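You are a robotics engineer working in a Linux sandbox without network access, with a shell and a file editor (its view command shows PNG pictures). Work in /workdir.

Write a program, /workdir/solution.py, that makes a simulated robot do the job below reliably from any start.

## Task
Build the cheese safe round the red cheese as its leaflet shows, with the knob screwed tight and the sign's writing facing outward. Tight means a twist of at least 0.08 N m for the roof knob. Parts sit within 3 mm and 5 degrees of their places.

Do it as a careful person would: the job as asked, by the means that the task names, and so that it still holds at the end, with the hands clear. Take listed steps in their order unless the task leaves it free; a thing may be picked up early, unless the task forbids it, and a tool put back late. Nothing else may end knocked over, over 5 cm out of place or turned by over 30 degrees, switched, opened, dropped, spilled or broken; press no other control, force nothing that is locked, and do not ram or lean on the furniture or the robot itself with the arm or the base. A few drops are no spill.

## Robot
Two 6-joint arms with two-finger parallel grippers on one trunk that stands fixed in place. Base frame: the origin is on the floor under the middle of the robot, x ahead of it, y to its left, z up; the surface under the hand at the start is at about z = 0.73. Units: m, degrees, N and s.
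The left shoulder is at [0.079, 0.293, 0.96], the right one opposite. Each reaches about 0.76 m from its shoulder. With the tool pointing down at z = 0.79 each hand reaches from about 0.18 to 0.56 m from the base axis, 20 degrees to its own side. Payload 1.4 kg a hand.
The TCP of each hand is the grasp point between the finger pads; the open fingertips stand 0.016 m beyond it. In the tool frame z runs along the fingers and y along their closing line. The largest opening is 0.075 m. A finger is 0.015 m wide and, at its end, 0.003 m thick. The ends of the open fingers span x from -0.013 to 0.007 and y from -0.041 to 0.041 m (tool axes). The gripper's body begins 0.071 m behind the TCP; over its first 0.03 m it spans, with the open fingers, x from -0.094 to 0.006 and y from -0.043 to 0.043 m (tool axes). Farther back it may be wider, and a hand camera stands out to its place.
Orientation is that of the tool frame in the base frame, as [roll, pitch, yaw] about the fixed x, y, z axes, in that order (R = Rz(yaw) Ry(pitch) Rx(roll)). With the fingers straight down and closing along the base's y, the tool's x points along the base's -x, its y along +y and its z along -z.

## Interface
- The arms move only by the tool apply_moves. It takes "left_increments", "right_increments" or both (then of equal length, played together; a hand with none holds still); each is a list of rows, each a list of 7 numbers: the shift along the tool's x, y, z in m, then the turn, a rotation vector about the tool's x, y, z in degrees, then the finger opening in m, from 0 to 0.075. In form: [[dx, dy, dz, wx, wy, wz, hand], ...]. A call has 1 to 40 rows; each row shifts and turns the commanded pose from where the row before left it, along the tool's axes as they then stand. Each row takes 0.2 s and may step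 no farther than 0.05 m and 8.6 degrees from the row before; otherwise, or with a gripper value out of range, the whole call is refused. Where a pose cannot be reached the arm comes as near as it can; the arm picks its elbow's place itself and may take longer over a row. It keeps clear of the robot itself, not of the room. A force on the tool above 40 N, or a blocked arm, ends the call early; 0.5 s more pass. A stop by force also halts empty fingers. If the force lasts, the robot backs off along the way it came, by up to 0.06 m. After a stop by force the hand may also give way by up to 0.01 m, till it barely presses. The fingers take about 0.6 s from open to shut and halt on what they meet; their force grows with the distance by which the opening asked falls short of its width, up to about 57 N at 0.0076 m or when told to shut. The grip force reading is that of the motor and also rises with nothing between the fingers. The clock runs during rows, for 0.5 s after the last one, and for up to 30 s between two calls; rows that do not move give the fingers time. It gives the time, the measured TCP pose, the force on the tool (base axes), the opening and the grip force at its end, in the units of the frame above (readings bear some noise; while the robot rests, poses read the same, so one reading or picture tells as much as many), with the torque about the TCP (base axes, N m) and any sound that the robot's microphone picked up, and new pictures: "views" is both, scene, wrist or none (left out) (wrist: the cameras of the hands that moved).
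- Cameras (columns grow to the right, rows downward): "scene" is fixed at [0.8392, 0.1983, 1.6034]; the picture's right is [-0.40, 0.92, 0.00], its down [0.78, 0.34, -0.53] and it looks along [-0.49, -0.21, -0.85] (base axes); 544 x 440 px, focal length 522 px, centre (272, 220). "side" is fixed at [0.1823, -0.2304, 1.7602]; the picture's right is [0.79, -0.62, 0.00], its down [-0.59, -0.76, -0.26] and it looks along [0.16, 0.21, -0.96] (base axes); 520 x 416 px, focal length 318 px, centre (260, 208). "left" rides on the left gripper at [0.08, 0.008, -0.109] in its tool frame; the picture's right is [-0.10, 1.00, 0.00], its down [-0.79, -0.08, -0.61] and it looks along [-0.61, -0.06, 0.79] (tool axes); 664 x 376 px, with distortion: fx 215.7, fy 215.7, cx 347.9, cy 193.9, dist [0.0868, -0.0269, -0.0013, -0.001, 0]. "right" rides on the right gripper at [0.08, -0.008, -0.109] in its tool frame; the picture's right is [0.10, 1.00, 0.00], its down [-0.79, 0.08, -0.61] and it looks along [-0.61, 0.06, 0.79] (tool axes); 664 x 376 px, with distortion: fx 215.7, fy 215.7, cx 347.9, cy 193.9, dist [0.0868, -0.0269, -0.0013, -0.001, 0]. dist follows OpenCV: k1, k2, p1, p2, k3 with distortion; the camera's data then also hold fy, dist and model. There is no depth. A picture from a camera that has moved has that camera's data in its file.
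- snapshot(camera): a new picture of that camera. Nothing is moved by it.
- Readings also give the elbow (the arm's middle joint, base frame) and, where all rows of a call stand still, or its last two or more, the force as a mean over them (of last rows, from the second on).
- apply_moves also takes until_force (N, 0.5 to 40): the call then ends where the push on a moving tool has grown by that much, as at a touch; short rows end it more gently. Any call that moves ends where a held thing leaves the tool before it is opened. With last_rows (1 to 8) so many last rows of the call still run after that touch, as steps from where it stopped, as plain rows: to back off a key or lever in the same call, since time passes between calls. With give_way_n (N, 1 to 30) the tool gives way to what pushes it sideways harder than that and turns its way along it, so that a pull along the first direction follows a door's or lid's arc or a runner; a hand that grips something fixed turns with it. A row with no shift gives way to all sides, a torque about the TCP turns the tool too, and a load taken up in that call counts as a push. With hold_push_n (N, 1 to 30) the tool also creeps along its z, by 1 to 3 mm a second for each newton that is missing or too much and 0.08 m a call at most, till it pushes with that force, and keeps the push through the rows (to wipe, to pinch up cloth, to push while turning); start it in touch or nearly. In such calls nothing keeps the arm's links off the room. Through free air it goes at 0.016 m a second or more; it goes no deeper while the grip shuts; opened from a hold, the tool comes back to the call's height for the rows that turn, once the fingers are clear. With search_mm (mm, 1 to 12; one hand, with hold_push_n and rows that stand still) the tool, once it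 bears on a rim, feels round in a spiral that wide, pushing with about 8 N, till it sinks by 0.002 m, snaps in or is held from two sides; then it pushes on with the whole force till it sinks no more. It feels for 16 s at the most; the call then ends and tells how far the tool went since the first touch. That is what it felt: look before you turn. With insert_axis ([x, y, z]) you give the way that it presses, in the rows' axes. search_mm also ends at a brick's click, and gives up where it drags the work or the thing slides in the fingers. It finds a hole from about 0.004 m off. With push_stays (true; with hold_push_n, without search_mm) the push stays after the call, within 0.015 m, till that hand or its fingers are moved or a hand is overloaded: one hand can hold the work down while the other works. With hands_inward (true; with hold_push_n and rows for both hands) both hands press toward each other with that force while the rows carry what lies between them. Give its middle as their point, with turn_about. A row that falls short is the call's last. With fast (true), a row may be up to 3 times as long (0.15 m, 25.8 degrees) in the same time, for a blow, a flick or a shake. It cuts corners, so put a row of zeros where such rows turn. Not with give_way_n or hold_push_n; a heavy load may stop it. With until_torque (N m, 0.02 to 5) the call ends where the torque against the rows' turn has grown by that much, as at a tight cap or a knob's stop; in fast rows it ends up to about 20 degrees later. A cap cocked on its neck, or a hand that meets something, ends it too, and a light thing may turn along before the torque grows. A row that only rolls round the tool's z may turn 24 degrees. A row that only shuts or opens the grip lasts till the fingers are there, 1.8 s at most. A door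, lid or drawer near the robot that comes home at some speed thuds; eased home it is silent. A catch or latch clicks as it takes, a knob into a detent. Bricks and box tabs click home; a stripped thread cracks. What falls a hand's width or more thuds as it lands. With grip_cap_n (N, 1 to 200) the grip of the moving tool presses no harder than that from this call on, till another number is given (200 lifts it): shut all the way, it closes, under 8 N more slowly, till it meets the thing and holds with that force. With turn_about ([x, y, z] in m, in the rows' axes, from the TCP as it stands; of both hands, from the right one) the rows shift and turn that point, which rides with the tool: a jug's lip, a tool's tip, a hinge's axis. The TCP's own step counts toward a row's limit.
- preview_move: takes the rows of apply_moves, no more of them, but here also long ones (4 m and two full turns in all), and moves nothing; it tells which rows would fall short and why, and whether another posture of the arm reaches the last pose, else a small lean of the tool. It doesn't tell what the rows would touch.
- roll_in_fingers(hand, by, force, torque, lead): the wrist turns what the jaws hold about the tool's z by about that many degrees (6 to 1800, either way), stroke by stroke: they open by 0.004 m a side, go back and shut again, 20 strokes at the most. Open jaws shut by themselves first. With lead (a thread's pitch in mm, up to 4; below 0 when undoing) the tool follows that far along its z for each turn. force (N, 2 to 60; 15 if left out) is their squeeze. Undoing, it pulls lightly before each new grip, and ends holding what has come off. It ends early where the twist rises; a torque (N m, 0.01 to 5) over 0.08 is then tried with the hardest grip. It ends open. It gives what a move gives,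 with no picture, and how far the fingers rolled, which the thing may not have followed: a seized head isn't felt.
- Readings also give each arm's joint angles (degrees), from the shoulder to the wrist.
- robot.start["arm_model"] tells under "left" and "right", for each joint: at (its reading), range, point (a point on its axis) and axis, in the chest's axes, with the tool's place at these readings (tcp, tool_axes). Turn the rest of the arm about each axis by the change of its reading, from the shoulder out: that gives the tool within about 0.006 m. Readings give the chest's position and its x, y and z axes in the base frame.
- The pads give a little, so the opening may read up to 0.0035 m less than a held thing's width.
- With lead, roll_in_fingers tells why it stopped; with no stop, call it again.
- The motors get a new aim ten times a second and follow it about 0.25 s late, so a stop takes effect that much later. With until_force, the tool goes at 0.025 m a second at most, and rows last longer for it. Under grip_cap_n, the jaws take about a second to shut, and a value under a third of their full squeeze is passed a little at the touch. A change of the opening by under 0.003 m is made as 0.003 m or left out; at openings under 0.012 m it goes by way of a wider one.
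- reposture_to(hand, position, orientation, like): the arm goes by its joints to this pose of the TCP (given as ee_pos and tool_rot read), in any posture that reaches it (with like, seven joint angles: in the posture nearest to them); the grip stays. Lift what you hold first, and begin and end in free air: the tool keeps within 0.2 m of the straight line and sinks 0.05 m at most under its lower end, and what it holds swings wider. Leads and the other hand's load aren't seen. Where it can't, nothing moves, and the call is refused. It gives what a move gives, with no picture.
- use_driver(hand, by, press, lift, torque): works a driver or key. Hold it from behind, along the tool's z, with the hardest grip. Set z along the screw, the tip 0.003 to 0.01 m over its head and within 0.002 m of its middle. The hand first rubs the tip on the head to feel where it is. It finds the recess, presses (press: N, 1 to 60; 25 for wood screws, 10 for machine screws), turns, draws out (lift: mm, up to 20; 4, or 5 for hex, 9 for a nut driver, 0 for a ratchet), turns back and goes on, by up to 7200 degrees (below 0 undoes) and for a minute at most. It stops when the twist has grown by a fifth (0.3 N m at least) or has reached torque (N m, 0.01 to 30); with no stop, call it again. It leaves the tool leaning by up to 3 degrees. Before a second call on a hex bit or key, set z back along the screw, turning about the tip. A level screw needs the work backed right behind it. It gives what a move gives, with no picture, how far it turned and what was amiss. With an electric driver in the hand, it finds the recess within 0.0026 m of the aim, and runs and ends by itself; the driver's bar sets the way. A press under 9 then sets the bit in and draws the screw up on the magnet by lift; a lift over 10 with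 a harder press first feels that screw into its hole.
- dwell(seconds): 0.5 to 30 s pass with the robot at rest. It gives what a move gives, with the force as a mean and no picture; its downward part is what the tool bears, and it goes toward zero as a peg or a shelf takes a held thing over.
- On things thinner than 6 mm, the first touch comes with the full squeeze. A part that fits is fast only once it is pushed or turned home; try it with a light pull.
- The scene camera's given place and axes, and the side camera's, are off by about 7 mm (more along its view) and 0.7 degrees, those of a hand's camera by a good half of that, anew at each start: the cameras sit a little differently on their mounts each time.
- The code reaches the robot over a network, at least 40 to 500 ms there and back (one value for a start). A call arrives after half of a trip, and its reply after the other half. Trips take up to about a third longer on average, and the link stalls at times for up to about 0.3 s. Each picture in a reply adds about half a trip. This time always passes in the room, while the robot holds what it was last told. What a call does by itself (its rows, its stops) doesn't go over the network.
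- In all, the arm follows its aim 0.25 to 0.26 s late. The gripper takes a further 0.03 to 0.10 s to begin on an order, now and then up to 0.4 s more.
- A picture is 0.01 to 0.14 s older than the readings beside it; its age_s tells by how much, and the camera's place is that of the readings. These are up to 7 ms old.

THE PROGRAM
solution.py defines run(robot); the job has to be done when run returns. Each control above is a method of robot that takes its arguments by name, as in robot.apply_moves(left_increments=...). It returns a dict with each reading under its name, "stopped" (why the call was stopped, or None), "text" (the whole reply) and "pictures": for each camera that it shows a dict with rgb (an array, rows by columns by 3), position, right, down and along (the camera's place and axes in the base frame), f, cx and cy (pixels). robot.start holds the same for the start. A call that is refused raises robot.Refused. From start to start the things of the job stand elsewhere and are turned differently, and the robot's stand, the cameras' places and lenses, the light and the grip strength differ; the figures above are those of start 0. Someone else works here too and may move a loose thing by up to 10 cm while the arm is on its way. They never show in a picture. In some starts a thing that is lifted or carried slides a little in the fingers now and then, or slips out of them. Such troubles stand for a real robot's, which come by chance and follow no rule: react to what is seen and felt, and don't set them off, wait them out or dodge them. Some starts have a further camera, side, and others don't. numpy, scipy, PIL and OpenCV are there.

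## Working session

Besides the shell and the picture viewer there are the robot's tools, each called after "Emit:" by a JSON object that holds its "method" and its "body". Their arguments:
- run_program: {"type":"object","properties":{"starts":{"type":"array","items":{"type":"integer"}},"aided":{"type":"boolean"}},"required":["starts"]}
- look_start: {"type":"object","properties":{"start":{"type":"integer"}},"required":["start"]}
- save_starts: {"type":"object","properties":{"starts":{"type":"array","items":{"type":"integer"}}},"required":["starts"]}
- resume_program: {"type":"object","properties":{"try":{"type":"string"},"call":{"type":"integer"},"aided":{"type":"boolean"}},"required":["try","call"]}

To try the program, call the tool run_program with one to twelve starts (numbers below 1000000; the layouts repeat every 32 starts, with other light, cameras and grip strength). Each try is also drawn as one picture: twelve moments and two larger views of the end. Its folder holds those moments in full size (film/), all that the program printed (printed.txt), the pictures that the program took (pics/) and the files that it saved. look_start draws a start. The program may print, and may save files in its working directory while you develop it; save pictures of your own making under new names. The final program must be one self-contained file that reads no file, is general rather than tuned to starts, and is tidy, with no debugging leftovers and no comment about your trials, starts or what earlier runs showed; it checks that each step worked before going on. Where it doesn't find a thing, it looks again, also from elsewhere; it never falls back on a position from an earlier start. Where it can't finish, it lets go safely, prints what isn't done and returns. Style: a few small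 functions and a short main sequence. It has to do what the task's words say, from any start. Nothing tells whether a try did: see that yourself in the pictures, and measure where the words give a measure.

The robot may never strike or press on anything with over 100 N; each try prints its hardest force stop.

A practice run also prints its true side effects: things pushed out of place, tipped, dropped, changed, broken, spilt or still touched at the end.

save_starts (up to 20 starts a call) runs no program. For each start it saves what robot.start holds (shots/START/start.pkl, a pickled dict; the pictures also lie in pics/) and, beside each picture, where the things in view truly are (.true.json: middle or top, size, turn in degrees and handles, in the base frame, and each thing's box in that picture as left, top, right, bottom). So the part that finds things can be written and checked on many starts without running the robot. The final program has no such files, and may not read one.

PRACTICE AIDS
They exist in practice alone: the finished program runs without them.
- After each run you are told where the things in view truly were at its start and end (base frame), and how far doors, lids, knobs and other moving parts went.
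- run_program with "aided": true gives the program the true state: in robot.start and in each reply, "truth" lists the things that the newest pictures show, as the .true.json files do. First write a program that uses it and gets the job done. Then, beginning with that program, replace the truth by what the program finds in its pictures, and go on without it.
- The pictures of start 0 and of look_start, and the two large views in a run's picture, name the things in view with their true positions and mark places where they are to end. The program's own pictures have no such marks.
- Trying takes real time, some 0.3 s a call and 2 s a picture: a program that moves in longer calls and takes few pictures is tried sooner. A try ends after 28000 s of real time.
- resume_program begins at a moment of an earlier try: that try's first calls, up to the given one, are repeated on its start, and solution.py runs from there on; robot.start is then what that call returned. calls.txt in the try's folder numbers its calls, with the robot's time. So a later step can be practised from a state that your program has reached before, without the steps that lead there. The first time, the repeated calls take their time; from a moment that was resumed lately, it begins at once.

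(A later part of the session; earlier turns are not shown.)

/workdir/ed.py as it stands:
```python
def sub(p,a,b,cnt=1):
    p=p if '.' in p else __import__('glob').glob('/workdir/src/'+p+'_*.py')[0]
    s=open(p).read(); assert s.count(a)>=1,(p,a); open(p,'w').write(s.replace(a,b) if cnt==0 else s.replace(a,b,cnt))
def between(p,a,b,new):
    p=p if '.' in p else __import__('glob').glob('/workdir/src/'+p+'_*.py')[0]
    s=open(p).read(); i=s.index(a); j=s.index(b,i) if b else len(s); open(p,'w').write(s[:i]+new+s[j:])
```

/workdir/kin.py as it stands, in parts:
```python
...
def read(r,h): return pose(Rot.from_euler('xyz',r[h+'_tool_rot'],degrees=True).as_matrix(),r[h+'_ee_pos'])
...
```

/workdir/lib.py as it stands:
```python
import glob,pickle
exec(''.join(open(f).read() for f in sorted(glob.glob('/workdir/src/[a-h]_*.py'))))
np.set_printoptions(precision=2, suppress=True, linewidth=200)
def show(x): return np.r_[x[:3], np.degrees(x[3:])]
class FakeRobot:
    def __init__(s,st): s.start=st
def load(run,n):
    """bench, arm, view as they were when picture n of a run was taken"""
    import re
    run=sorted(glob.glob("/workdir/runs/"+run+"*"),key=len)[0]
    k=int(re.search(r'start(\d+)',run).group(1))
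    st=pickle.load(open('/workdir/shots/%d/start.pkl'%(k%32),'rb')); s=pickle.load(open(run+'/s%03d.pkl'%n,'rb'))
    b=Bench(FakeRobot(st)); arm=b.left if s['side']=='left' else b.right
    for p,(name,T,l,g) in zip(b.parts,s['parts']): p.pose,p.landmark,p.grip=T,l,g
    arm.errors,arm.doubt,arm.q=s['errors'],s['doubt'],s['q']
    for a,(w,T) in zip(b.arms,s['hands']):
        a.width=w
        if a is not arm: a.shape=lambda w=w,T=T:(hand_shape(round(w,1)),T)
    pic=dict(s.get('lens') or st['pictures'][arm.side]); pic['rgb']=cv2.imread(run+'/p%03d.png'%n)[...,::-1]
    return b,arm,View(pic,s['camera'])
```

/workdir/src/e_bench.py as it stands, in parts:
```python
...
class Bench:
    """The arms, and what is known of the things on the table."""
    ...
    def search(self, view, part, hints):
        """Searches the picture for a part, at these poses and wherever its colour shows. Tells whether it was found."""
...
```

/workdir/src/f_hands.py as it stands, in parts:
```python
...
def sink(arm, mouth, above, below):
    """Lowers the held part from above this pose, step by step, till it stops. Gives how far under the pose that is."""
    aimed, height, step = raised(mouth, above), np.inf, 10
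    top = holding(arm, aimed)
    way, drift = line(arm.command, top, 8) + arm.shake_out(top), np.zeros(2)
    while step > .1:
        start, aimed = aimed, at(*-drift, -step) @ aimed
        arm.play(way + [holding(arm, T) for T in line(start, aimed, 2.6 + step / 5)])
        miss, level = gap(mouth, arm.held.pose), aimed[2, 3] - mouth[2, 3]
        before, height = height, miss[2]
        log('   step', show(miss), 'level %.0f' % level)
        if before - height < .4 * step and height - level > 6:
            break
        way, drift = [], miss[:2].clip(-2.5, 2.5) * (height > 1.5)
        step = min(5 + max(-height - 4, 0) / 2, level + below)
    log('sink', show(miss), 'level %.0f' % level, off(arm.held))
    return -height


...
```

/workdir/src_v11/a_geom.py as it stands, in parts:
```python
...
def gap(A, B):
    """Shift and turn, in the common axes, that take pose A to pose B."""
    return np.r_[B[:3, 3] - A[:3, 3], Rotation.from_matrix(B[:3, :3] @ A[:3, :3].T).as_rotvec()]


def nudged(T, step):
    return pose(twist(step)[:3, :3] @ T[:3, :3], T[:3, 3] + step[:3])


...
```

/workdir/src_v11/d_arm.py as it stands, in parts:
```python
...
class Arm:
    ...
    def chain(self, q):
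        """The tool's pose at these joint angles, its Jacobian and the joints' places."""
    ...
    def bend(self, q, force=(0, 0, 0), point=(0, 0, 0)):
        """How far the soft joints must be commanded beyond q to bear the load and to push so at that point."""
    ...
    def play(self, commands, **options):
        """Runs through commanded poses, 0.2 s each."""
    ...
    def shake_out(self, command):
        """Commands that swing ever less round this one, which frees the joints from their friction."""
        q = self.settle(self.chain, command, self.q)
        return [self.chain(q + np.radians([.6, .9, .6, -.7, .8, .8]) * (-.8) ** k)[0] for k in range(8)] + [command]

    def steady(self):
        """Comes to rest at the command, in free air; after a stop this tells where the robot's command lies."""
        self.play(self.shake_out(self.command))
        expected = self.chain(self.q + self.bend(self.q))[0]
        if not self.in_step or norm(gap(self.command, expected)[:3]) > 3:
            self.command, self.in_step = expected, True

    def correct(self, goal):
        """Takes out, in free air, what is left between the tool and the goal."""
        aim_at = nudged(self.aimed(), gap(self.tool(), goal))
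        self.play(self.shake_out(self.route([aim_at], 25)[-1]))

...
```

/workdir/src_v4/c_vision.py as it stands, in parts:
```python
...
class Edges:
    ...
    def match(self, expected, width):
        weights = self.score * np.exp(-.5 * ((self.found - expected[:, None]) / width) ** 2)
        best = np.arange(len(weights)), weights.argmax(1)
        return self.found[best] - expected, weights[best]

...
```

```bash
cd /workdir && python3 - <<'E'
import pickle,numpy as np,re
np.set_printoptions(precision=2,suppress=True,linewidth=200)
for run,lo in (('036_start60',91),('036_start124',None)):
    R=pickle.load(open('runs/%s/rec.pkl'%run,'rb'))
    if lo is None:
        lo=int(re.search(r'post 1 call (\d+)',open('runs/%s/dev.log'%run).read())[1])+12
    print(run)
    for r in R:
        if lo<=r[5]<=lo+18 and r[0]=='left': print(r[5],np.degrees(r[1]),np.degrees(r[1]-r[2]),r[3])
E
awk '/===== post 1/{f=1} f{print; n++} n>60{exit}' runs/036_start124/dev.log | tail -38 | cut -c1-200
```

```text
036_start60
91 [ 43.08  33.1  105.8  -12.64 126.59  25.35] [-0.    0.58  0.32 -0.03 -0.03 -0.01] [ 0.2 -0.5 -1.7]
92 [ 40.96  63.65  44.02  20.17  49.57 -29.86] [ 0.33  0.21 -0.99  1.09  0.54  0.15] [ 9.7 -8.7  0.7]
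93 [ 40.83  63.83  43.98  20.19  49.58 -29.89] [ 0.19  0.29 -1.13  1.27  0.59  0.07] [-0.4 -0.6  0.7]
94 [ 40.83  63.75  46.36  18.54  49.4  -29.91] [ 0.19  0.21  1.25 -0.38  0.4   0.05] [-8.2  6.8 -1.2]
95 [ 40.76  63.81  46.08  18.79  49.35 -30.01] [-0.07  0.2  -0.2   0.47  0.06 -0.1 ] [ 0.6  1.1 -0.9]
97 [ 41.49  65.8   42.2   19.47  49.41 -29.85] [-0.05  0.03 -1.02  0.85 -0.01 -0.11] [ 1.6 -1.1  1. ]
98 [ 41.45  65.16  45.47  17.4   49.36 -29.8 ] [-0.08  0.3  -0.7   0.84 -0.07 -0.09] [ 6.5 -4.9  0.3]
99 [ 41.48  65.41  44.51  17.21  49.41 -29.8 ] [-0.07 -0.58 -0.56  0.72 -0.04 -0.14] [-2.8  3.2 -0.1]
100 [ 40.74  63.56  44.64  19.37  48.8  -30.24] [-0.2  -0.2  -1.05  0.91 -0.21 -0.07] [ 2.2 -1.6  0. ]
101 [ 40.76  63.71  47.04  17.69  48.79 -30.21] [-0.22  0.85 -1.55  1.27 -0.27 -0.1 ] [ 3.8 -2.8 -1.8]
102 [ 40.9   63.6   48.16  16.49  48.81 -30.28] [-0.07  0.45 -1.02  0.96 -0.26 -0.19] [ 5.9 -5.  -0.3]
103 [ 40.78  63.57  48.81  15.54  48.8  -30.2 ] [-0.19  0.1  -0.91  0.87 -0.28 -0.12] [ 2.4 -2.1  0. ]
104 [ 40.82  63.72  48.94  15.07  48.82 -30.27] [-0.15 -0.11 -1.25  1.23 -0.27 -0.21] [ 1.8 -0.8  0.2]
105 [ 40.93  65.38  46.12  18.6   49.4  -29.95] [-0.02 -0.44 -2.06  0.28 -0.7   0.16] [10.5 -7.9  1.9]
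106 [ 40.83  65.21  47.19  17.11  49.14 -29.92] [-0.11 -1.22 -1.98  0.4  -0.96  0.16] [-2.8  1.5  2.5]
107 [ 40.66  65.26  46.51  18.28  49.07 -29.89] [-0.17 -0.26 -0.88  0.67 -0.33  0.05] [-5.   3.4 -0.5]
108 [ 40.64  65.29  46.09  18.54  49.02 -29.91] [-0.2  -0.22 -1.3   0.94 -0.37  0.02] [-3.2  1.8  0.3]
109 [ 40.52  64.03  38.02  27.82  48.89 -29.98] [-0.03  0.06 -0.37  0.21 -0.06  0.01] [ 0.2 -0.1 -1. ]
036_start124
76 [ 42.93  33.33 105.55 -12.55 126.63  24.97] [-0.01  0.65  0.31  0.09 -0.07  0.02] [-0.2 -0.3 -1.2]
77 [ 40.8   62.98  45.1   19.25  49.85 -30.3 ] [ 0.12 -0.5   0.21  0.32  0.57  0.18] [ 6.5 -4.9  0.7]
78 [ 40.85  63.02  45.72  18.96  49.86 -30.25] [ 0.14 -0.51  0.68  0.19  0.61  0.22] [ 0.4 -0.7  0.5]
79 [ 40.72  63.55  44.98  19.52  49.41 -30.49] [ 0.01  0.03 -0.07  0.75  0.15 -0.02] [0.7 0.5 0. ]
80 [ 40.72  63.55  45.    19.5   49.41 -30.49] [ 0.01  0.03 -0.05  0.73  0.15 -0.02] [-1.2  0.6 -0.7]
82 [ 41.72  64.58  45.81  16.26  50.23 -28.87] [ 0.05  0.04 -0.56  0.94  0.25 -0.04] [ 1.2 -0.8  1.2]
83 [ 41.72  64.66  46.57  15.7   50.29 -28.89] [ 0.08 -0.02 -0.66  1.4   0.32 -0.05] [ 1.  -1.2  0. ]
84 [ 41.7   65.25  46.63  14.99  50.36 -28.86] [ 0.07 -0.18 -0.26  1.11  0.38 -0.01] [ 0.  -1.1  0.5]
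85 [ 41.69  65.71  46.74  14.16  50.28 -28.82] [ 0.03 -0.06 -0.63  1.14  0.26 -0.01] [ 1.  -0.5  0.2]
86 [ 41.7   65.93  46.93  13.36  50.12 -28.89] [ 0.04 -0.2  -0.85  1.12  0.09 -0.08] [ 0.1 -0.6  1.4]
87 [ 41.12  63.12  50.38  13.27  49.95 -29.41] [ 0.03 -0.19  0.04  0.44  0.34 -0.11] [ 1.8 -1.1  0.2]
88 [ 41.07  63.15  51.63  11.9   50.08 -29.33] [-0.08 -0.26  0.34  0.17  0.41 -0.08] [ 3.3 -3.3  1.9]
89 [ 41.24  63.36  51.95  10.88  50.04 -29.31] [-0.04 -0.36  0.1   0.12  0.26 -0.19] [ 8.1 -6.8  1.5]
90 [ 41.17  63.54  52.06  10.21  49.87 -29.32] [-0.12 -0.58 -0.17  0.22  0.08 -0.21] [-2.7  1.8  2. ]
91 [ 41.11  64.16  50.64  11.58  49.81 -29.27] [ 0.   -1.07 -1.3  -2.18 -0.82  0.02] [ 3.9 -3.1  4.2]
92 [ 41.1   62.53  51.07  12.93  49.85 -29.33] [ 0.04 -0.37 -0.02  0.48  0.21 -0.02] [ 1.3 -0.5  0.6]
93 [ 41.14  62.6   52.6   11.65  49.86 -29.36] [ 0.08 -0.25  0.25  0.41  0.23 -0.06] [ 2.  -1.6  2. ]
94 [ 41.06  63.36  51.86  11.54  49.75 -29.38] [ 0.02 -0.38  0.11  0.57  0.13 -0.05] [-3.9  2.7  0.1]
[75] left 6 rows  tool [ 69.65 135.08 131.7 ] lag [-2.09  1.79 -7.9 ] F [-0.2 -0.4 -1.8] w 23.0 t 167.9
[76] left 1 rows {'views': 'wrist'} tool [ 69.66 135.14 131.59] lag [-2.09  1.79 -8.  ] F [-0.2 -0.3 -1.2] w 23.0 t 168.8
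[76] picture 30 left
[76]    fit 30 look m 0.87 n 408 [ 0.53  0.11  0.45 -0.05 -0.02 -0.03]
[76]    follow 30 post m 0.86 [ 0.54 -0.04  0.07  0.   -0.35  0.14] true-believed [-1.2 -0.3  0.6] yaw -180.0 tilt 1 0.86/288 0.77/278 0.74/270 0.72/267 0.85/289 0.76/279
[76] travel left spare 0.0 20
[77] left 20 rows  tool [ 62.19 -63.29 153.45] lag [-0.46  0.39  2.67] F [ 6.5 -4.9  0.7] w 23.0 t 174.9
[78] left 1 rows  tool [ 60.95 -62.75 149.63] lag [-1.43  0.96 -0.22] F [ 0.4 -0.7  0.5] w 23.0 t 175.8
[79] left 9 rows  tool [ 61.27 -62.25 148.03] lag [-1.11  1.37 -1.9 ] F [0.7 0.5 0. ] w 23.0 t 178.3
[80] left 1 rows {'views': 'wrist'} tool [ 61.32 -62.21 147.93] lag [-1.11  1.37 -2.  ] F [-1.2  0.6 -0.7] w 23.0 t 179.2
[80] picture 31 left
[80]    fit 31 look m 0.78 n 226 [-3.95 -2.03  1.73  0.05 -0.25 -0.34]
[80]    fit 31 refit:base m 0.78 n 72 [-0.19 -0.06 -0.   -0.   -0.    0.06]
[81] right 1 rows {'views': 'wrist'} tool [ -39.83 -277.8   159.54] lag [ 0.07 -0.34 -0.46] F [-0.4  0.  -0.7] w 0.0 t 180.4
[81] picture 32 right
[81]    fit 32 look m 0.76 n 659 [ 0.76 -0.36  1.08 -0.08  0.12  0.26]
[81]    fit 32 watch m 0.64 n 309 [ 0.3  -0.17  0.31  0.02  0.04  0.04]
[81]    follow 31 post m 0.82 [-0.15  1.23  0.73  0.46  0.07 -0.75] true-believed [0.2 0.2 0.1] yaw 90.0 tilt 0 0.82/395 0.75/387 0.71/385 0.69/377 0.82/392 0.75/382
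[82] left 14 rows  tool [ 61.65 -71.08 139.82] lag [-0.33  0.44  0.8 ] F [ 1.2 -0.8  1.2] w 23.0 t 185.3
[82]    step [ 0.1  -0.45 15.42  0.06 -0.1   0.02] level 12
[83] left 2 rows  tool [ 60.91 -70.25 135.  ] lag [-1.1   0.76  0.91] F [ 1.  -1.2  0. ] w 23.0 t 186.4
[83]    step [-0.87  0.66 10.61  0.28  0.08  0.05] level 7
[84] left 2 rows  tool [ 61.82 -70.62 129.7 ] lag [-1.08  1.12  0.54] F [ 0.  -1.1  0.5] w 23.0 t 187.5
[84]    step [0.09 0.31 5.31 0.28 0.04 0.12] level 2
[85] left 2 rows  tool [ 62.56 -71.42 125.88] lag [-0.27  0.61  1.82] F [ 1.  -0.5  0.2] w 23.0 t 188.6
[85]    step [ 0.97 -0.77  1.49  0.07 -0.07  0.08] level -3
[86] left 2 rows  tool [ 62.93 -72.55 124.25] lag [ 0.05 -0.39  5.2 ] F [ 0.1 -0.6  1.4] w 23.0 t 189.7
[86]    step [ 1.7  -2.34 -0.15 -0.26 -0.34 -0.11] level -8
[86] sink [ 1.7  -2.34 -0.15 -0.26 -0.34 -0.11] level -8 true-believed [0.8 0.3 0.9] yaw 90.0 tilt 1
[86] rim 0.1
[87] left 15 rows  tool [ 62.05 -63.64 132.2 ] lag [-0.13  0.84  0.38] F [ 1.8 -1.1  0.2] w 23.0 t 193.5
[87]    step [ 0.78 -0.07  7.95  0.02 -0.3   0.08] level 5
[88] left 2 rows  tool [ 62.2  -62.61 126.57] lag [ 0.79  1.85 -0.34] F [ 3.3 -3.3  1.9] w 23.0 t 194.6
[88]    step [ 0.98  0.97  2.32  0.02 -0.35  0.26] level -0
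[89] left 2 rows  tool [ 61.62 -64.83 124.61] lag [1.09 0.66 2.8 ] F [ 8.1 -6.8  1.5] w 23.0 t 195.7
[89]    step [ 0.84 -1.68  0.36 -0.31 -0.68  0.06] level -5
[90] left 2 rows  tool [ 62.7  -65.27 123.73] lag [2.1  0.32 6.97] F [-2.7  1.8  2. ] w 23.0 t 196.8
[90]    step [ 2.22 -2.57 -0.52 -0.64 -0.9  -0.01] level -10
```

```bash
cd /workdir && grep -h '\] rim ' runs/0[23][0-9]_*/dev.log | awk '{print int($3<0?$3-0.5:$3+0.5)}' | sort -n | uniq -c | tr '\n' ';'; echo; grep '\] rim -\([5-9]\|1[0-9]\|2[0-9]\)\.' runs/0[23][0-9]_*/dev.log; python3 - <<'E'
import pickle,numpy as np,glob,re
np.set_printoptions(precision=2,suppress=True,linewidth=200)
# rises during sink steps
for f in sorted(glob.glob('runs/0[23][0-9]_*/dev.log')):
    prev=None; step=''
    for l in open(f):
        if '=====' in l: step=l.split('===== ')[1].split(' call')[0]
        m=re.match(r'\[(\d+)\]\s+step \[(.*)\] level (\S+)',l)
        if m:
            z=float(m[2].split()[2]); c=int(m[1])
            if prev and prev[0]==c-1 and z>prev[1]+1.0 and float(m[3])<prev[2]: print(f.split('/')[1],step,c,prev[1],z,m[3])
            prev=(c,z,float(m[3]))
E
```

```text
      1 -13;      1 -10;      5 -8;      1 -7;      2 -5;      3 -4;      3 -3;      6 -2;     83 -1;    329 0;    101 1;      9 2;      1 3;     10 4;      9 5;      3 6;      1 8;      1 10;      1 21;
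runs/026_start24/dev.log:[82] rim -7.9
runs/026_start5/dev.log:[351] rim -7.5
runs/028_start48/dev.log:[114] rim -7.0
runs/028_start48/dev.log:[253] rim -9.8
runs/032_start34/dev.log:[104] rim -8.4
runs/032_start55/dev.log:[244] rim -8.4
runs/035_start120/dev.log:[124] rim -5.1
runs/036_start120/dev.log:[245] rim -8.3
runs/036_start60/dev.log:[99] rim -13.2
028_start35 screen 1 310 -0.84 0.23 -10
028_start41 post 1 158 3.99 5.37 2
028_start41 post 2 188 8.13 9.66 7
028_start41 screen 2 335 8.45 9.63 7
028_start48 post 1 114 1.62 7.0 -3
028_start48 post 1 116 3.82 6.08 0
028_start48 post 1 126 -1.98 -0.62 -3
028_start48 post 1 253 4.43 9.84 2
028_start48 screen 1 414 5.96 9.44 7
028_start48 screen 2 457 -1.43 -0.29 -10
028_start51 post 1 127 6.08 8.94 7
028_start51 post 2 158 5.5 7.85 7
028_start51 post 2 184 1.58 2.72 0
029_start45 screen 3 327 -0.28 0.87 -10
029_start48 post 2 180 2.47 7.92 2
029_start63 post 1 207 2.2 4.38 0
032_start53 knob 527 3.04 4.28 0
032_start55 post 1 178 5.18 6.89 7
032_start56 post 1 86 7.13 12.89 7
032_start71 screen 2 322 -0.11 0.95 -10
033_start40 screen 2 327 -0.02 1.34 -8
033_start57 screen 2 340 -0.43 0.6 -10
035_start120 post 1 124 1.91 5.13 -3
035_start124 post 2 139 7.73 11.5 7
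036_start120 post 1 91 2.04 3.25 -3
036_start128 post 2 139 6.78 7.9 2
036_start60 post 1 99 9.12 13.17 2
```

```bash
cd /workdir && export OMP_NUM_THREADS=1 && python3 - <<'E'
from lib import *
import re
tot=0
for run in sorted(glob.glob('runs/03[2356]_*')):
    try: R=pickle.load(open(run+'/rec.pkl','rb'))
    except Exception: continue
    k=int(re.search(r'start(\d+)',run)[1]); b=Bench(FakeRobot(pickle.load(open('shots/%d/start.pkl'%(k%32),'rb'))))
    L=open(run+'/dev.log').read()
    steps=[(int(c),n) for n,c in re.findall(r'===== (.*?) call (\d+)',L)]
    stops=[int(c) for c in re.findall(r'\[(\d+)\]    !!',L)]
    out=[]
    for side,arm in (('left',b.left),('right',b.right)):
        S=[r for r in R if r[0]==side]
        rows={int(c):int(n) for c,n in re.findall(r'\[(\d+)\] %s (\d+) rows'%side,L)}
        for r,n in zip(S,S[1:]):
            if rows.get(r[5])==9:
                tot+=1
            if rows.get(r[5])==9 and rows.get(n[5])==1:
                d=gap(arm.chain(r[2])[0],arm.chain(n[2])[0])[:3]
                if norm(d)>2.5 and abs(r[1]-n[1]).max()<.01: out.append((r[5],'%s%d%s%s'%(side[0],r[5],[s for c,s in steps if c<=r[5]][-1][:2]+[s for c,s in steps if c<=r[5]][-1][-1],str(d.round().astype(int)).replace('[ ','[').replace('  ',' '))))
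    out+=[(c,'!%d'%c) for c in stops]
    print(run[5:],*[o for _,o in sorted(out)])
print(tot)
E
```

```text
032_start34 r29dih[-2 0 -3] l99po1[-1 -1 -4] l119po2[0 0 5] l128po2[0 0 -3] l184po4[1 1 3] l259sc2[-1 0 -3] l298sc3[1 0 4] r361rof[2 2 3] r370rof[0 -2 -4] l400knb[-1 0 -3] l420scg[0 0 5] l466scg[0 -1 4] l546scg[0 2 -4] l550scg[1 -1 4] l593sin[0 1 -3]
032_start37 l156po2[-1 1 -3] l315sc3[2 0 3] r395rof[-2 -1 -3]
032_start53 l126drr[-1 0 -3] l170po1[1 1 2] l295po4[2 -1 4] l304po4[-3 0 -4] l626scg[0 1 3] l630scg[0 -1 -4] l665scg[-1 0 -3] l680sin[1 -2 4] l689sin[-1 1 -3] l704sin[3 -1 8]
032_start55 r126che[-1 -1 -3] l165po1[-2 1 -2] l174po1[3 -1 6] l197po2[-2 0 -5] l329sc1[1 1 -3] l372sc2[-2 -1 4] r496knb[1 2 4] r665scg[-2 0 -5]
032_start56 r36dih[5 2 8] l134po2[-1 0 -4] l174po3[1 0 3]
032_start71 r96che[-1 3 4] r103che[0 -3 -4] r112che[1 1 4] r453rof[-1 -1 -3] l506scg[0 -1 3] l592scg[-3 0 -5] l676sin[-1 0 -3]
032_start80 l106po1[0 1 -4] l136po2[0 -1 3] l242sc1[1 -1 -3] r432rof[-1 -1 -4] r458knb[1 1 3] r505scg[1 0 4] r593scg[1 0 4] r653scg[0 0 -4]
032_start86 l50drr[1 -1 3] l134po1[1 -2 3] l157po2[-1 2 -3] l166po2[0 0 4] l189po3[0 0 -4] l298sc2[0 0 3] l307sc2[0 1 -6] l377sc4[0 -1 4] r413rof[-1 -1 -3] r432knb[2 2 3] l623sin[4 -1 8]
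033_start38 r26dih[-1 -1 -4] r45mam[1 0 3] l636sin[4 0 8]
033_start40 r462rof[-1 0 -4]
033_start43 r100che[-2 0 -4] l130po1[1 1 -3] l156po2[1 -2 2] l334sc3[0 1 3] r425rof[1 0 3] l527scg[1 0 3] l565scg[1 0 4] l604scg[0 0 3]
033_start46 r30dih[-1 -1 -4] r75che[2 0 6] r99che[-1 -1 -6] r392rof[0 2 2]
033_start47 l292sc1[-2 0 -3] l408sc4[-1 0 4] l487scg[-1 1 -3] l535scg[1 -1 4] l573scg[1 1 4] l609scg[1 -1 5] !635 !635
033_start49 l61mam[-1 1 -4] l74drr[0 -2 4]
033_start50 r90che[2 0 4] l171po3[1 0 4] l226po4[3 -3 8] l236sc1[-2 0 -4] r394rof[-3 -1 -5] l590scg[0 0 -3]
033_start52 l613sin[1 -1 3]
033_start57 l144po1[-1 1 -5] l170po2[2 0 3] l202po3[-1 -2 -2] l269sc1[2 0 4] l329sc2[-2 1 -4] l569scg[-1 0 -3] l632scg[0 1 -4] !641 !641 l644scg[-4 -2 0] l656scg[0 0 3]
033_start59 r40dih[-1 0 -3] r58mam[2 0 3] l134po1[-1 1 -4] l176po2[1 0 5] l272sc1[1 0 -4] l479scg[0 -1 3] l556scg[1 1 -3] l644sin[1 -1 4]
033_start61 l298sc1[-1 -1 -5] l325sc2[1 0 3] r531scg[-1 0 -3] r606scg[0 0 3] r631scg[-1 0 -4]
033_start62 l55mam[1 0 3] r135che[1 0 3] l193po2[0 -2 4] l202po2[0 2 -5] l217po2[0 -1 4] l355sc1[1 0 -4] r520knb[-2 -2 -4] r529knb[0 0 5] l550scg[1 0 4] l590scg[-2 1 -3]
035_start109 r47dih[3 -1 10] r108che[1 0 3] r117che[-1 -1 -3] l472knb[2 6 4] r574scg[-1 0 -3] r578scg[1 -1 3] !664 r764sin[0 -1 -3]
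035_start112 l221po3[2 0 3] l249po4[-2 0 -6] l392sc3[0 2 5] l426sc4[0 -2 -5] r479rof[-2 0 -3] r498knb[3 2 2] r530scg[-1 -1 -3] r568scg[0 -1 -4] !680 !680 r686scg[2 -2 2] l688scg[-1 1 -3] !712 !712 r718scg[0 3 -2]
035_start120 l118po1[2 2 -3] l132po1[-1 -3 6] l170po2[0 2 -3] l271sc1[-1 0 -3] l462scg[0 0 3]
035_start124 r33dih[6 2 8] l208po3[-1 1 -3]
035_start128 l199po4[1 1 3] l208po4[-1 -1 -4] l440scg[1 0 4] l566scg[0 0 3] l651sin[0 1 -3]
036_start109 r47dih[3 0 9] r83che[-3 -1 -3] r100che[2 2 2] r107che[1 -3 -1] r453rof[0 1 3] l509scg[1 0 3] r520scg[-1 -2 -4] r563scg[-2 0 -3] r606scg[2 1 4] r645scg[1 3 3] r649scg[-1 -1 -4] r659scg[-1 0 5] l705sin[0 1 -3]
036_start120 l85po1[-1 0 -4] l117po2[2 0 3] l149po3[-4 0 -2] l190po4[3 1 2] l199po4[-2 0 -3] l231sc1[2 -2 2] l240sc1[-1 1 -3] l303sc3[3 -2 2] l312sc3[-1 2 -3]
036_start124 l290sc3[-1 1 -3]
036_start128 l134po2[-1 1 -3] l169po3[1 -1 4] l236sc1[0 1 -3] l449scg[2 0 4] l534scg[0 -1 4] l578scg[1 -1 3] l596scg[0 2 -3] l620sin[0 -3 -2] l630sin[4 -1 8]
036_start24
036_start45 r31dih[-3 -2 -3] r71che[1 4 0] l118po1[1 0 -3] l142po2[-1 0 3] r581scg[2 0 5]
036_start48 r605scg[-1 0 -3]
036_start60 l94po1[-3 0 -8] l114po1[2 -1 9]
2417
```

```bash
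cd /workdir && grep -E '^\[(61[5-9]|62[0-9]|63[0-3])\] (left|===|grip|press|tried|rim)' runs/036_start128/dev.log | cut -c1-160; echo; grep -E '^\[(3[3-9]|4[0-9])\] (right|===|grip|press|tried|rim)' runs/036_start109/dev.log | cut -c1-160
```

```text
[615] left 1 rows {'views': 'wrist'} tool [-174.85  116.06   50.57] lag [ 0.9  -2.02 -0.39] F [-0.7 -0.5 -0.3] w 4.0 t 1271.8
[616] left 6 rows  tool [-177.89  117.94   82.84] lag [-2.56 -0.23 -3.23] F [-0.3  0.1 -2.5] w 4.0 t 1274.5
[617] left 1 rows {'views': 'wrist'} tool [-177.9   117.91   82.75] lag [-2.56 -0.23 -3.33] F [-0.2  0.1 -1. ] w 4.0 t 1275.4
[618] left 26 rows  tool [-28.96 250.37  94.9 ] lag [ 2.66 -0.66  2.56] F [-0.7 -1.   1.4] w 4.0 t 1283.6
[619] left 1 rows  tool [-29.65 250.35  93.42] lag [ 1.88 -1.32  2.49] F [-0.4 -1.   0. ] w 4.0 t 1284.4
[620] left 9 rows  tool [-31.82 249.04  88.53] lag [-0.27 -2.62 -2.36] F [-6.1  0.  -0.2] w 4.0 t 1286.9
[621] left 1 rows {'views': 'wrist'} tool [-31.72 249.63  88.85] lag [-0.44  0.86 -0.5 ] F [ 0.3 -0.3 -0.8] w 4.0 t 1287.7
[623] left 13 rows  tool [-30.03 252.5   76.9 ] lag [1.43 0.94 3.04] F [ 0.  -0.1  0. ] w 4.0 t 1294.3
[624] left 2 rows  tool [-32.52 253.17  72.07] lag [1.32 2.26 3.17] F [-2.6  0.5  1.2] w 4.0 t 1295.4
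[625] left 2 rows  tool [-32.21 251.32  67.14] lag [1.31 1.82 3.29] F [-1.1  0.9  0.9] w 4.0 t 1296.5
[626] left 2 rows  tool [-31.8 251.4  63. ] lag [1.7  1.83 4.11] F [0.2 1.  1.3] w 4.0 t 1297.5
[627] left 2 rows  tool [-31.98 251.67  57.06] lag [1.5  2.09 3.8 ] F [ 0.4 -0.1 -0.1] w 4.0 t 1298.6
[628] left 2 rows  tool [-32.85 251.05  50.92] lag [0.65 1.49 6.16] F [-0.6  1.4  2.5] w 4.0 t 1299.7
[629] left 3 rows  tool [-32.75 250.83  50.54] lag [ 0.8   1.32 14.77] F [0.5 1.9 6. ] w 4.0 t 1300.9
[630] left 9 rows  tool [-32.04 252.91  51.01] lag [ 5.38 -1.27 10.26] F [ 0.  -0.9  3.3] w 4.0 t 1303.4
[630] press [ 0.07  1.02  0.47 -0.01 -0.09  0.08]
[630] tried -0.0 true-believed [-0. -0.  0.] yaw -90.0 tilt 0
[631] left 1 rows  tool [-32.04 253.1   51.52] lag [ 1.34 -0.41  2.29] F [ 0.7 -0.6 -0.2] w 4.0 t 1304.2
[632] left 3 rows  tool [-33.03 253.08  51.31] lag [ 0.34 -0.41  2.09] F [-0.2 -1.2  0.2] w 25.0 t 1305.8
[633] left 8 rows  tool [-34.94 253.11  93.48] lag [-1.95  0.08 -2.85] F [ 0.5  0.1 -1.5] w 25.0 t 1308.1

[33] right 3 rows {'grip_cap_n': 200} tool [-163.75 -122.75   36.55] lag [-1.06 -0.16 -0.15] F [-0.7 -0.1  0.3] w 4.0 t 68.0
[33] gripped dish 4.0
[34] right 1 rows {'views': 'wrist'} tool [-163.73 -122.69   36.56] lag [-1.06 -0.16 -0.15] F [-1.5 -0.6 -0.4] w 4.0 t 68.9
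[35] right 6 rows  tool [-166.77 -123.3    68.41] lag [-3.8  -0.99 -3.35] F [-4.1 -0.6 -1.7] w 4.0 t 71.1
[36] right 1 rows {'views': 'wrist'} tool [-166.45 -123.67   68.43] lag [-3.5  -1.39 -3.35] F [ 0.4  0.1 -1.5] w 4.0 t 72.0
[37] right 13 rows  tool [-19.97  28.73  90.41] lag [-0.61 -0.14 -0.62] F [ 3.2  0.5 -0.4] w 4.0 t 76.0
[38] right 1 rows  tool [-19.97  28.72  89.92] lag [-0.33 -0.28  0.19] F [-7.7 -4.5 -0.6] w 4.0 t 76.8
[39] right 9 rows  tool [-20.52  27.82  86.37] lag [-0.93 -1.18 -3.39] F [10.7  6.1 -0.4] w 4.0 t 79.2
[40] right 1 rows {'views': 'wrist'} tool [-20.91  27.8   85.87] lag [-1.33 -1.18 -3.89] F [ 3.4  2.1 -1.2] w 4.0 t 80.1
[42] right 13 rows  tool [-19.9   28.44  73.56] lag [-0.51 -0.46  0.91] F [ 3.9  2.7 -0.3] w 4.0 t 85.6
[43] right 2 rows  tool [-19.4   28.79  69.18] lag [ 0.55 -0.46  1.54] F [0.5 0.7 0.9] w 4.0 t 86.6
[44] right 2 rows  tool [-20.68  28.82  65.1 ] lag [ 0.29 -0.38  2.44] F [1.  0.7 0.4] w 4.0 t 87.7
[45] right 2 rows  tool [-21.16  28.36  60.02] lag [-0.29 -0.84  2.36] F [-7.8 -4.   0.9] w 4.0 t 88.8
[46] right 2 rows  tool [-20.86  28.24  59.84] lag [ 0.09 -1.07  8.09] F [1.6 1.6 3.5] w 4.0 t 89.8
[47] right 9 rows  tool [-20.74  27.94  59.73] lag [ 3.3  -0.28 10.78] F [1.9 1.8 4. ] w 4.0 t 92.3
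[47] press [-0.44 -0.86 -0.12  0.07 -0.02  0.05]
[47] tried -0.9 true-believed [ 1.3 -0.1  0.9] yaw -86.0 tilt 0
[48] right 1 rows  tool [-20.84  28.63  60.52] lag [0.54 0.79 2.15] F [10.4  5.5  0.4] w 4.0 t 93.3
[49] right 3 rows  tool [-21.02  27.51  59.84] lag [ 0.34 -0.31  1.45] F [ 1.9 -0.4  0. ] w 24.8 t 94.8
```

```bash
cd /workdir && for f in runs/0[23][0-9]_*/dev.log; do awk -v f=$f '/   step /{s=s" | "$0} /\] sink /{k=$0; ss=s; s=""} /\] rim /{ if ($3<-2.5 || $3>2.5) {print f, $0; gsub(/\[[0-9]+\]    step /,"",ss); print "   ", ss; sub(/.*level/,"",k); print "   ", k}}' $f; done | python3 -c "
import sys,re
L=sys.stdin.read().split('\n')
for a,b,c in zip(L[::3],L[1::3],L[2::3]):
    st=['%.1f/%s'%(float(m[0].split()[2]),m[1]) for m in re.findall(r'\[([^\]]*)\] level (\S+)',b)]
    print(a.replace('runs/','').replace('/dev.log',''),*st,re.sub(r' +',' ',c))
"
```

```text
026_start16 [286] rim 5.8  -16 true-believed [-0.7 1.3 6.6] yaw -91.0 tilt 1
026_start24 [82] rim -7.9  5 true-believed [ 1. -1. 0.8] yaw 90.0 tilt 0
026_start24 [182] rim 4.1  -15 true-believed [0.9 1.7 4.8] yaw -91.0 tilt 1
026_start5 [190] rim 5.7  -16 true-believed [0.4 1.2 6.4] yaw 180.0 tilt 0
026_start5 [256] rim 3.8  -10 true-believed [-0.6 -0.1 4.6] yaw -91.0 tilt 0
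026_start5 [351] rim -7.5  5 true-believed [ 1.6 -0.3 -6.5] yaw -1.0 tilt 2
027_start42 [229] rim 3.0 15.7/12 9.8/7 4.5/2 -0.4/-3 -2.7/-8 -3.0/-13  -13 true-believed [-0.7 0.1 3.7] yaw -91.0 tilt 0
027_start58 [204] rim -4.6 15.6/12 10.2/7 5.7/2 4.7/-3  -3 true-believed [ 1. 1.5 -3.9] yaw -1.0 tilt 1
028_start39 [236] rim 3.9 15.4/12 9.7/7 5.2/2 -0.0/-3 -3.4/-8 -3.9/-13  -13 true-believed [-0.4 1. 4.7] yaw -1.0 tilt 0
028_start48 [114] rim -7.0 19.8/12 14.6/7 1.6/2 7.0/-3  -3 true-believed [-3. 5.3 -0.2] yaw 90.0 tilt 2
028_start48 [129] rim 21.2 12.7/12 5.1/7 -2.0/2 -0.6/-3 -8.4/-8 -18.5/-15 -21.2/-26  -26 true-believed [-1.2 5.2 6.9] yaw 90.0 tilt 1
028_start48 [253] rim -9.8 13.9/12 4.4/7 9.8/2  2 true-believed [-0.1 -0.5 1.9] yaw 90.0 tilt 1
028_start48 [270] rim 10.0 7.4/12 0.9/7 -4.0/2 -8.4/-3 -9.6/-10 -10.0/-18  -18 true-believed [-0.2 -1.5 10.7] yaw 90.0 tilt 1
028_start51 [162] rim 5.4 5.5/12 7.8/7 -3.9/2 -4.1/-3 -4.8/-8 -5.4/-13  -13 true-believed [-0.5 1. 6.1] yaw 180.0 tilt 3
028_start63 [202] rim 3.9 10.3/12 6.0/7 2.8/2 -2.1/-3 -3.4/-8 -3.9/-13  -13 true-believed [-0.3 0.4 4.7] yaw 0.0 tilt 0
029_start48 [225] rim 8.0 17.8/12 11.7/7 6.7/2 1.9/-3 -3.5/-8 -7.3/-13 -8.0/-20  -20 true-believed [1.9 3.7 8.8] yaw -1.0 tilt 2
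029_start55 [246] rim -4.1 17.6/12 5.4/7 4.6/2 4.1/-3  -3 true-believed [0. 0.3 1.6] yaw 1.0 tilt 1
029_start55 [294] rim 4.8 16.4/12 9.7/7 5.3/2 -0.3/-3 -4.5/-8 -4.8/-13  -13 true-believed [0.3 0.9 5.5] yaw -89.0 tilt 1
032_start34 [104] rim -8.4 19.2/12 9.8/7 8.4/2  2 true-believed [0.4 0.2 1.4] yaw 91.0 tilt 1
032_start55 [214] rim 4.1 15.3/12 8.0/7 -0.9/2 -3.7/-3 -3.8/-8 -4.1/-13  -13 true-believed [0.5 2.1 4.8] yaw -179.0 tilt 0
032_start55 [244] rim -8.4 11.2/12 7.8/7 8.4/2  2 true-believed [0.4 1.7 0.3] yaw 1.0 tilt 1
032_start55 [261] rim 4.8 12.9/12 10.6/7 2.5/2 0.0/-3 -4.0/-8 -4.8/-13  -13 true-believed [1. 1.4 5.5] yaw 1.0 tilt 1
032_start56 [245] rim 6.1 16.0/12 5.2/7 4.0/2 1.5/-3 -3.8/-8 -6.0/-13 -6.1/-19  -19 true-believed [1.3 0.7 6.8] yaw -89.0 tilt 0
032_start86 [206] rim 4.5 11.6/12 9.7/7 1.8/2 -0.2/-3 -3.5/-8 -4.5/-13  -13 true-believed [-0. -0.2 5.2] yaw 0.0 tilt 0
032_start86 [245] rim 4.0 15.8/12 11.0/7 6.3/2 0.4/-3 -3.6/-8 -4.0/-13  -13 true-believed [-0.3 -0.2 4.7] yaw -90.0 tilt 0
033_start38 [161] rim 4.4 11.7/12 7.0/7 0.6/2 -2.9/-3 -4.4/-8 -4.4/-13  -13 true-believed [0.5 1.1 5.2] yaw -179.0 tilt 0
033_start43 [136] rim -4.2 16.7/12 10.6/7 5.0/2 4.2/-3  -3 true-believed [-0.7 -1.7 0.6] yaw 89.0 tilt 1
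033_start57 [219] rim 3.5 17.5/12 10.1/7 7.1/2 1.2/-3 -2.8/-8 -3.5/-13  -13 true-believed [0.5 0.7 4.3] yaw 0.0 tilt 1
033_start59 [140] rim -3.6 15.6/12 7.6/7 3.4/2 3.6/-3  -3 true-believed [-0.2 0.8 -2.9] yaw 89.0 tilt 3
033_start62 [208] rim -3.2 17.2/12 6.2/7 5.0/2 3.1/-3  -3 true-believed [-0.3 1.1 3.6] yaw -180.0 tilt 2
033_start62 [225] rim 3.5 10.1/12 3.8/7 1.9/2 -2.8/-3 -3.6/-8 -3.5/-13  -13 true-believed [-0.1 0.5 4.3] yaw -179.0 tilt 2
035_start109 [253] rim 4.6 16.5/12 10.5/7 4.6/2 1.1/-3 -4.1/-8 -4.6/-13  -13 true-believed [-0.9 -0.4 5.3] yaw -90.0 tilt 0
035_start120 [124] rim -5.1 20.2/12 1.0/7 1.9/2 5.1/-3  -3 true-believed [ 0.1 -0.7 0.6] yaw 90.0 tilt 1
035_start128 [216] rim 4.6 16.5/12 10.9/7 6.0/2 0.8/-3 -4.0/-8 -4.6/-13  -13 true-believed [-0.6 0.1 5.4] yaw -90.0 tilt 0
036_start120 [91] rim -3.2 14.4/12 11.7/7 2.0/2 3.2/-3  -3 true-believed [2.2 1.7 1.5] yaw 91.0 tilt 1
036_start120 [245] rim -8.3 13.4/12 8.5/7 8.3/2  2 true-believed [ 0.6 1.2 -1.3] yaw -90.0 tilt 1
036_start128 [142] rim 5.1 16.0/12 6.8/7 7.9/2 3.2/-3 -4.3/-8 -5.1/-13  -13 true-believed [0. 0.1 5.8] yaw -180.0 tilt 0
036_start128 [186] rim 5.3 12.3/12 8.7/7 2.4/2 -1.9/-3 -5.0/-8 -5.3/-14  -14 true-believed [0.4 1.9 6.1] yaw 0.0 tilt 0
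036_start45 [192] rim 5.2 12.0/12 7.6/7 0.6/2 -1.6/-3 -4.8/-8 -5.2/-13  -13 true-believed [0.8 0.3 5.9] yaw 0.0 tilt 0
036_start45 [225] rim 4.4 15.0/12 9.3/7 4.7/2 -0.5/-3 -4.1/-8 -4.4/-13  -13 true-believed [-0.8 -0.5 5.2] yaw -90.0 tilt 1
036_start60 [99] rim -13.2 19.2/12 9.1/7 13.2/2  2 true-believed [-0.3 0.4 1.6] yaw 89.0 tilt 1
```

```bash
cd /workdir && python3 - <<'E'
import numpy as np,glob,re,collections
np.set_printoptions(precision=2,suppress=True,linewidth=200)
D=collections.defaultdict(list)
for f in sorted(glob.glob('runs/03[0-9]_*/dev.log')):
    prev=None; step=''; n=0
    for l in open(f):
        if '=====' in l: step=l.split('===== ')[1].split(' call')[0]
        m=re.match(r'\[(\d+)\]\s+step \[(.*)\] level (\S+)',l)
        if m:
            v=np.array(m[2].split(),float)[:3]; c=int(m[1])
            if prev and prev[0]==c-1 and float(m[3])<prev[2]:
                n+=1
                if prev[1][2]>1.5 and v[2]>1.5: D[step].append(np.r_[prev[1][:2],v[:2],n])
            else: n=0
            prev=(c,v,float(m[3]))
for s,d in D.items():
    d=np.array(d); a,b=d[:,:2],d[:,2:4]
    print('%-12s n %3d rms before %.2f after %.2f slope %.2f'%(s,len(d),np.sqrt((a**2).sum(1).mean()),np.sqrt((b**2).sum(1).mean()),(a*b).sum()/(a*a).sum()), *['| k%d %.2f %.2f s%.2f'%(k,np.sqrt((a[i]**2).sum(1).mean()),np.sqrt((b[i]**2).sum(1).mean()),(a[i]*b[i]).sum()/(a[i]**2).sum()) for k in (1,2) for i in [d[:,4]==k] if i.sum()>3])
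E
```

```text
post 1       n 118 rms before 1.44 after 1.37 slope -0.36 | k1 1.40 1.42 s-0.43 | k2 1.47 1.19 s-0.20
post 2       n 105 rms before 1.50 after 1.47 slope -0.39 | k1 1.54 1.46 s-0.48 | k2 1.57 1.36 s-0.20
post 3       n 104 rms before 1.37 after 1.17 slope -0.20 | k1 1.47 1.16 s-0.14 | k2 1.25 1.21 s-0.34
post 4       n 100 rms before 1.41 after 0.96 slope -0.07 | k1 1.58 1.00 s-0.04 | k2 1.05 0.78 s-0.21
screen 1     n  86 rms before 1.34 after 1.29 slope -0.24 | k1 1.43 1.18 s-0.32 | k2 1.10 1.21 s-0.29
screen 2     n  63 rms before 1.44 after 0.98 slope -0.30 | k1 1.61 1.01 s-0.31 | k2 0.66 0.87 s-0.20
screen 3     n  61 rms before 1.27 after 1.02 slope -0.38 | k1 1.35 1.09 s-0.40 | k2 1.08 0.86 s-0.32
screen 4     n  80 rms before 1.08 after 1.01 slope -0.45 | k1 1.16 1.02 s-0.40 | k2 0.90 0.99 s-0.60
knob         n  16 rms before 0.81 after 0.84 slope -0.17 | k1 0.81 0.84 s-0.17
sign         n 129 rms before 1.94 after 0.75 slope 0.04 | k1 2.33 0.76 s0.04 | k2 0.77 0.73 s0.08
making room  n   6 rms before 2.14 after 1.01 slope -0.12 | k1 2.14 1.01 s-0.12
dish         n  31 rms before 1.43 after 0.92 slope -0.05 | k1 1.45 0.93 s-0.05
cheese       n  56 rms before 1.68 after 1.06 slope -0.26 | k1 1.71 1.05 s-0.25
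roof         n  25 rms before 1.28 after 1.29 slope 0.26 | k1 1.22 1.18 s-0.03 | k2 1.44 1.59 s0.92
```

```bash
cd /workdir && python3 - <<'E'
from ed import *
sub('f',"if before - height < .4 * step and height - level > 6:","if abs(before - height) < .4 * step and height - level > (6 if height < 2.5 else 11):")
sub('f',"way, drift = [], miss[:2].clip(-2.5, 2.5) * (height > 1.5)","way, drift = [], .7 * miss[:2].clip(-3, 3) * (height > 1.5)")
between('d','    def steady(self):','    def correct(','''    def steady(self):
        """Comes to rest in free air, which also tells where the robot's command lies, as is needed after a stop."""
        self.play(self.shake_out(self.command))
        miss = gap(self.command, self.chain(self.q + self.bend(self.q))[0])
        self.command, self.in_step = nudged(self.command, miss * (.2 if self.in_step else 1)), True

''')
E
for s in 124 109 120 128 24 48 45; do echo "-- $s"; ./sm.sh 036_start$s | grep -E '!!|T-|sign|cheese|screwing'; done; grep -B12 -A6 'trouble' runs/036_start124/dev.log | cut -c1-180
```

```text
-- 124
cheese@38 T-7.6 0 s0.7(0.3 -1.4 0.2) tb[0.3 0.6 0.2]t0
screwing@404 k18.0 5 9 12 12 9 9 6 11 7 9 8 7 9 10 8 10 11 12 7 11 k15.8 7 6 10 9 8 8 14 6 6 8 4 12 10 10 7 7 11 11 14 10 k13.4 8 7 10 6 8 7 10 9 4 7 6 10 16 50 k12.3 38
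sign@541 -0 T-14.0 !!@583 no clear way for the right arm; -1 R-0.6 -1 s0.5(0.1 0.4 0.1) tb[0.1 -0.3 -0.2]t0
-- 109
cheese@66 1 s0.6(1.3 1.6 0.0) tb[0.5 0.1 0.4]t0 !!@94 the cheese is not seated; 1 1 s0.5(0.6 -1.2 -0.0) tb[-1.4 1. 0.6]t0
screwing@508 k17.9 9 11 9 6 5 12 8 6 7 9 11 7 7 6 7 4 k16.6 5 9 8 8 8 10 11 10 7 14 9 7 5 10 9 7 k14.4 6 7 5 4 11 8 8 11 12 12 10 5 7 9 5 6 k12.5 8 6 7 26 k12.2 40
sign@671 0 R-0.4 -0 s0.6(0.1 -0.3 0.3) tb[-0.1 -0.1 -0.4]t0
-- 120
cheese@43 T-6.4 0 s0.8(0.4 -1.3 0.2) tb[-0.5 0.6 0.3]t0
screwing@426 k17.9 3 4 9 8 8 7 4 5 4 2 5 6 8 9 7 9 10 10 5 9 k15.8 11 9 7 9 9 8 9 11 9 6 6 8 8 6 8 10 9 7 11 8 k13.6 5 9 10 10 7 8 5 13 6 6 5 1 11 36 k12.2 40
sign@566 0 R-0.1 -0 s0.5(0.3 -0.8 0.3) tb[0.5 -0.2 -0.4]t0
-- 128
cheese@54 2 1 s0.8(-0.0 -0.2 0.2) tb[0.3 -0.1 0.2]t0
screwing@438 k18.1 6 5 9 5 8 14 7 5 9 8 4 5 9 11 5 5 k16.5 9 5 4 8 -1 12 8 8 10 8 7 6 5 6 7 8 k14.4 6 6 9 6 3 8 6 8 8 10 3 8 9 10 9 5 k12.7 6 11 8 6 11 20 k12.5 35
sign@607 -0 R0.1 0 s0.6(0.1 -0.2 0.5) tb[-0.1 0.5 -0.6]t0
-- 24
cheese@42 0 s0.7(-0.1 -1.2 0.0) tb[-0.2 0.7 0.5]t0
screwing@420 k18.2 9 10 5 8 7 5 6 11 7 8 5 8 6 6 11 7 10 8 1 8 k15.9 6 5 5 7 4 8 9 8 6 5 5 7 15 7 7 10 9 10 9 7 k13.4 4 6 10 4 6 9 6 5 6 6 4 9 13 29 k12.2 35
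sign@557 -0 R0.2 -0 s0.6(0.2 -0.8 0.3) tb[0.5 0.1 -0.4]t0
-- 48
cheese@59 T-6.9 1 s0.6(-0.1 1.4 -0.1) tb[-0.3 0.6 0.6]t0
screwing@469 k18.1 8 15 8 7 2 7 11 4 9 8 8 9 7 12 11 9 k16.3 10 6 10 8 7 9 12 11 8 6 11 8 8 10 10 7 k14.8 8 10 9 7 10 10 6 4 10 9 10 12 10 9 8 0 k12.9 8 11 9 10 10 25 k11.9 40
sign@634 R0.3 -1 s0.4(0.0 0.1 0.4) tb[0.8 0.5 -0.4]t0
-- 45
cheese@62 T-5.6 1 1 1 0 s0.6(-0.5 0.1 -0.0) tb[0.5 -0.9 0.5]t0
screwing@437 k18.0 3 9 8 8 9 11 6 9 7 13 11 6 -2 9 7 5 k16.1 9 8 8 7 5 11 10 7 8 8 9 8 -2 8 8 4 k14.4 6 7 11 5 5 10 7 6 12 10 9 6 7 11 9 6 k12.4 8 12 7 44 k12.0 34
sign@593 0 R0.1 0 s0.5(0.2 -0.7 0.5) tb[0.3 0.5 -0.5]t0
[579] right 9 rows  tool [-36.99 250.6   54.41] lag [ 0.28 -0.54 -1.13] F [ 0.6  0.5 -0.1] w 71.0 t 1221.5
[580] right 3 rows {'grip_cap_n': 200} tool [-37.17 250.84  54.49] lag [ 0.08 -0.34 -1.13] F [-0.3  1.1  0. ] w 50.9 t 1223.0
[580] gripped sign 50.9
[581] right 1 rows {'views': 'wrist'} tool [-37.16 250.89  54.61] lag [ 0.08 -0.34 -1.13] F [1.1 1.6 0.4] w 50.9 t 1223.9
[581] picture 132 right
[581]    fit 132 look m 0.71 n 304 [ 0.72  0.42  0.58  0.09 -0.1  -0.08]
[582] right 6 rows  tool [-38.32 247.94  82.85] lag [-1.33 -2.8  -8.1 ] F [ 0.2 -0.2 -1.6] w 50.9 t 1226.2
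[583] right 1 rows {'views': 'wrist'} tool [-38.34 248.    82.83] lag [-1.33 -2.8  -8.2 ] F [-0.2  0.  -1.2] w 50.9 t 1227.1
[583] picture 133 right
[583]    fit 133 look m 0.73 n 361 [-0.    0.66  0.54 -0.01 -0.13  0.01]
[583]    follow 133 sign m 0.93 [ 1.41 -0.56  0.08  0.09 -0.4  -0.04] true-believed [-0.5 -0.3  0.3] yaw -90.0 tilt 1 0.93/102 0.93/102 0.74/83 0.67/51 0.92/105 0.91/106
[583] travel right spare -14.0 None
[583] trouble no clear way for the right arm
[584] left 3 rows  tool [-38.15 464.07 160.52] lag [ 1.41 -2.36 -0.14] F [1.5 1.  0.3] w 21.1 t 1234.0
[585] left 6 rows  tool [-38.08 462.81 203.83] lag [ 0.07 -1.23 -1.84] F [ 0.8  0.8 -1.9] w 21.1 t 1235.9
[586] left 9 rows  tool [-38.18 463.08 206.29] lag [-0.03 -0.98  0.71] F [ 0.1  0.7 -0.2] w 21.1 t 1238.5
[587] right 3 rows  tool [-38.4  248.72  83.12] lag [-1.03 -2.3  -7.3 ] F [ 0.5  0.6 -1.1] w 50.9 t 1239.8
[588] right 2 rows  tool [-39.23 247.36  97.46] lag [-1.71 -2.01 -7.88] F [ 0.2 -0.5 -1.5] w 50.9 t 1240.9
[589] right 9 rows  tool [-38.18 248.56 102.43] lag [-0.62 -0.89 -2.8 ] F [ 0.6  0.5 -0.1] w 50.9 t 1243.4
```

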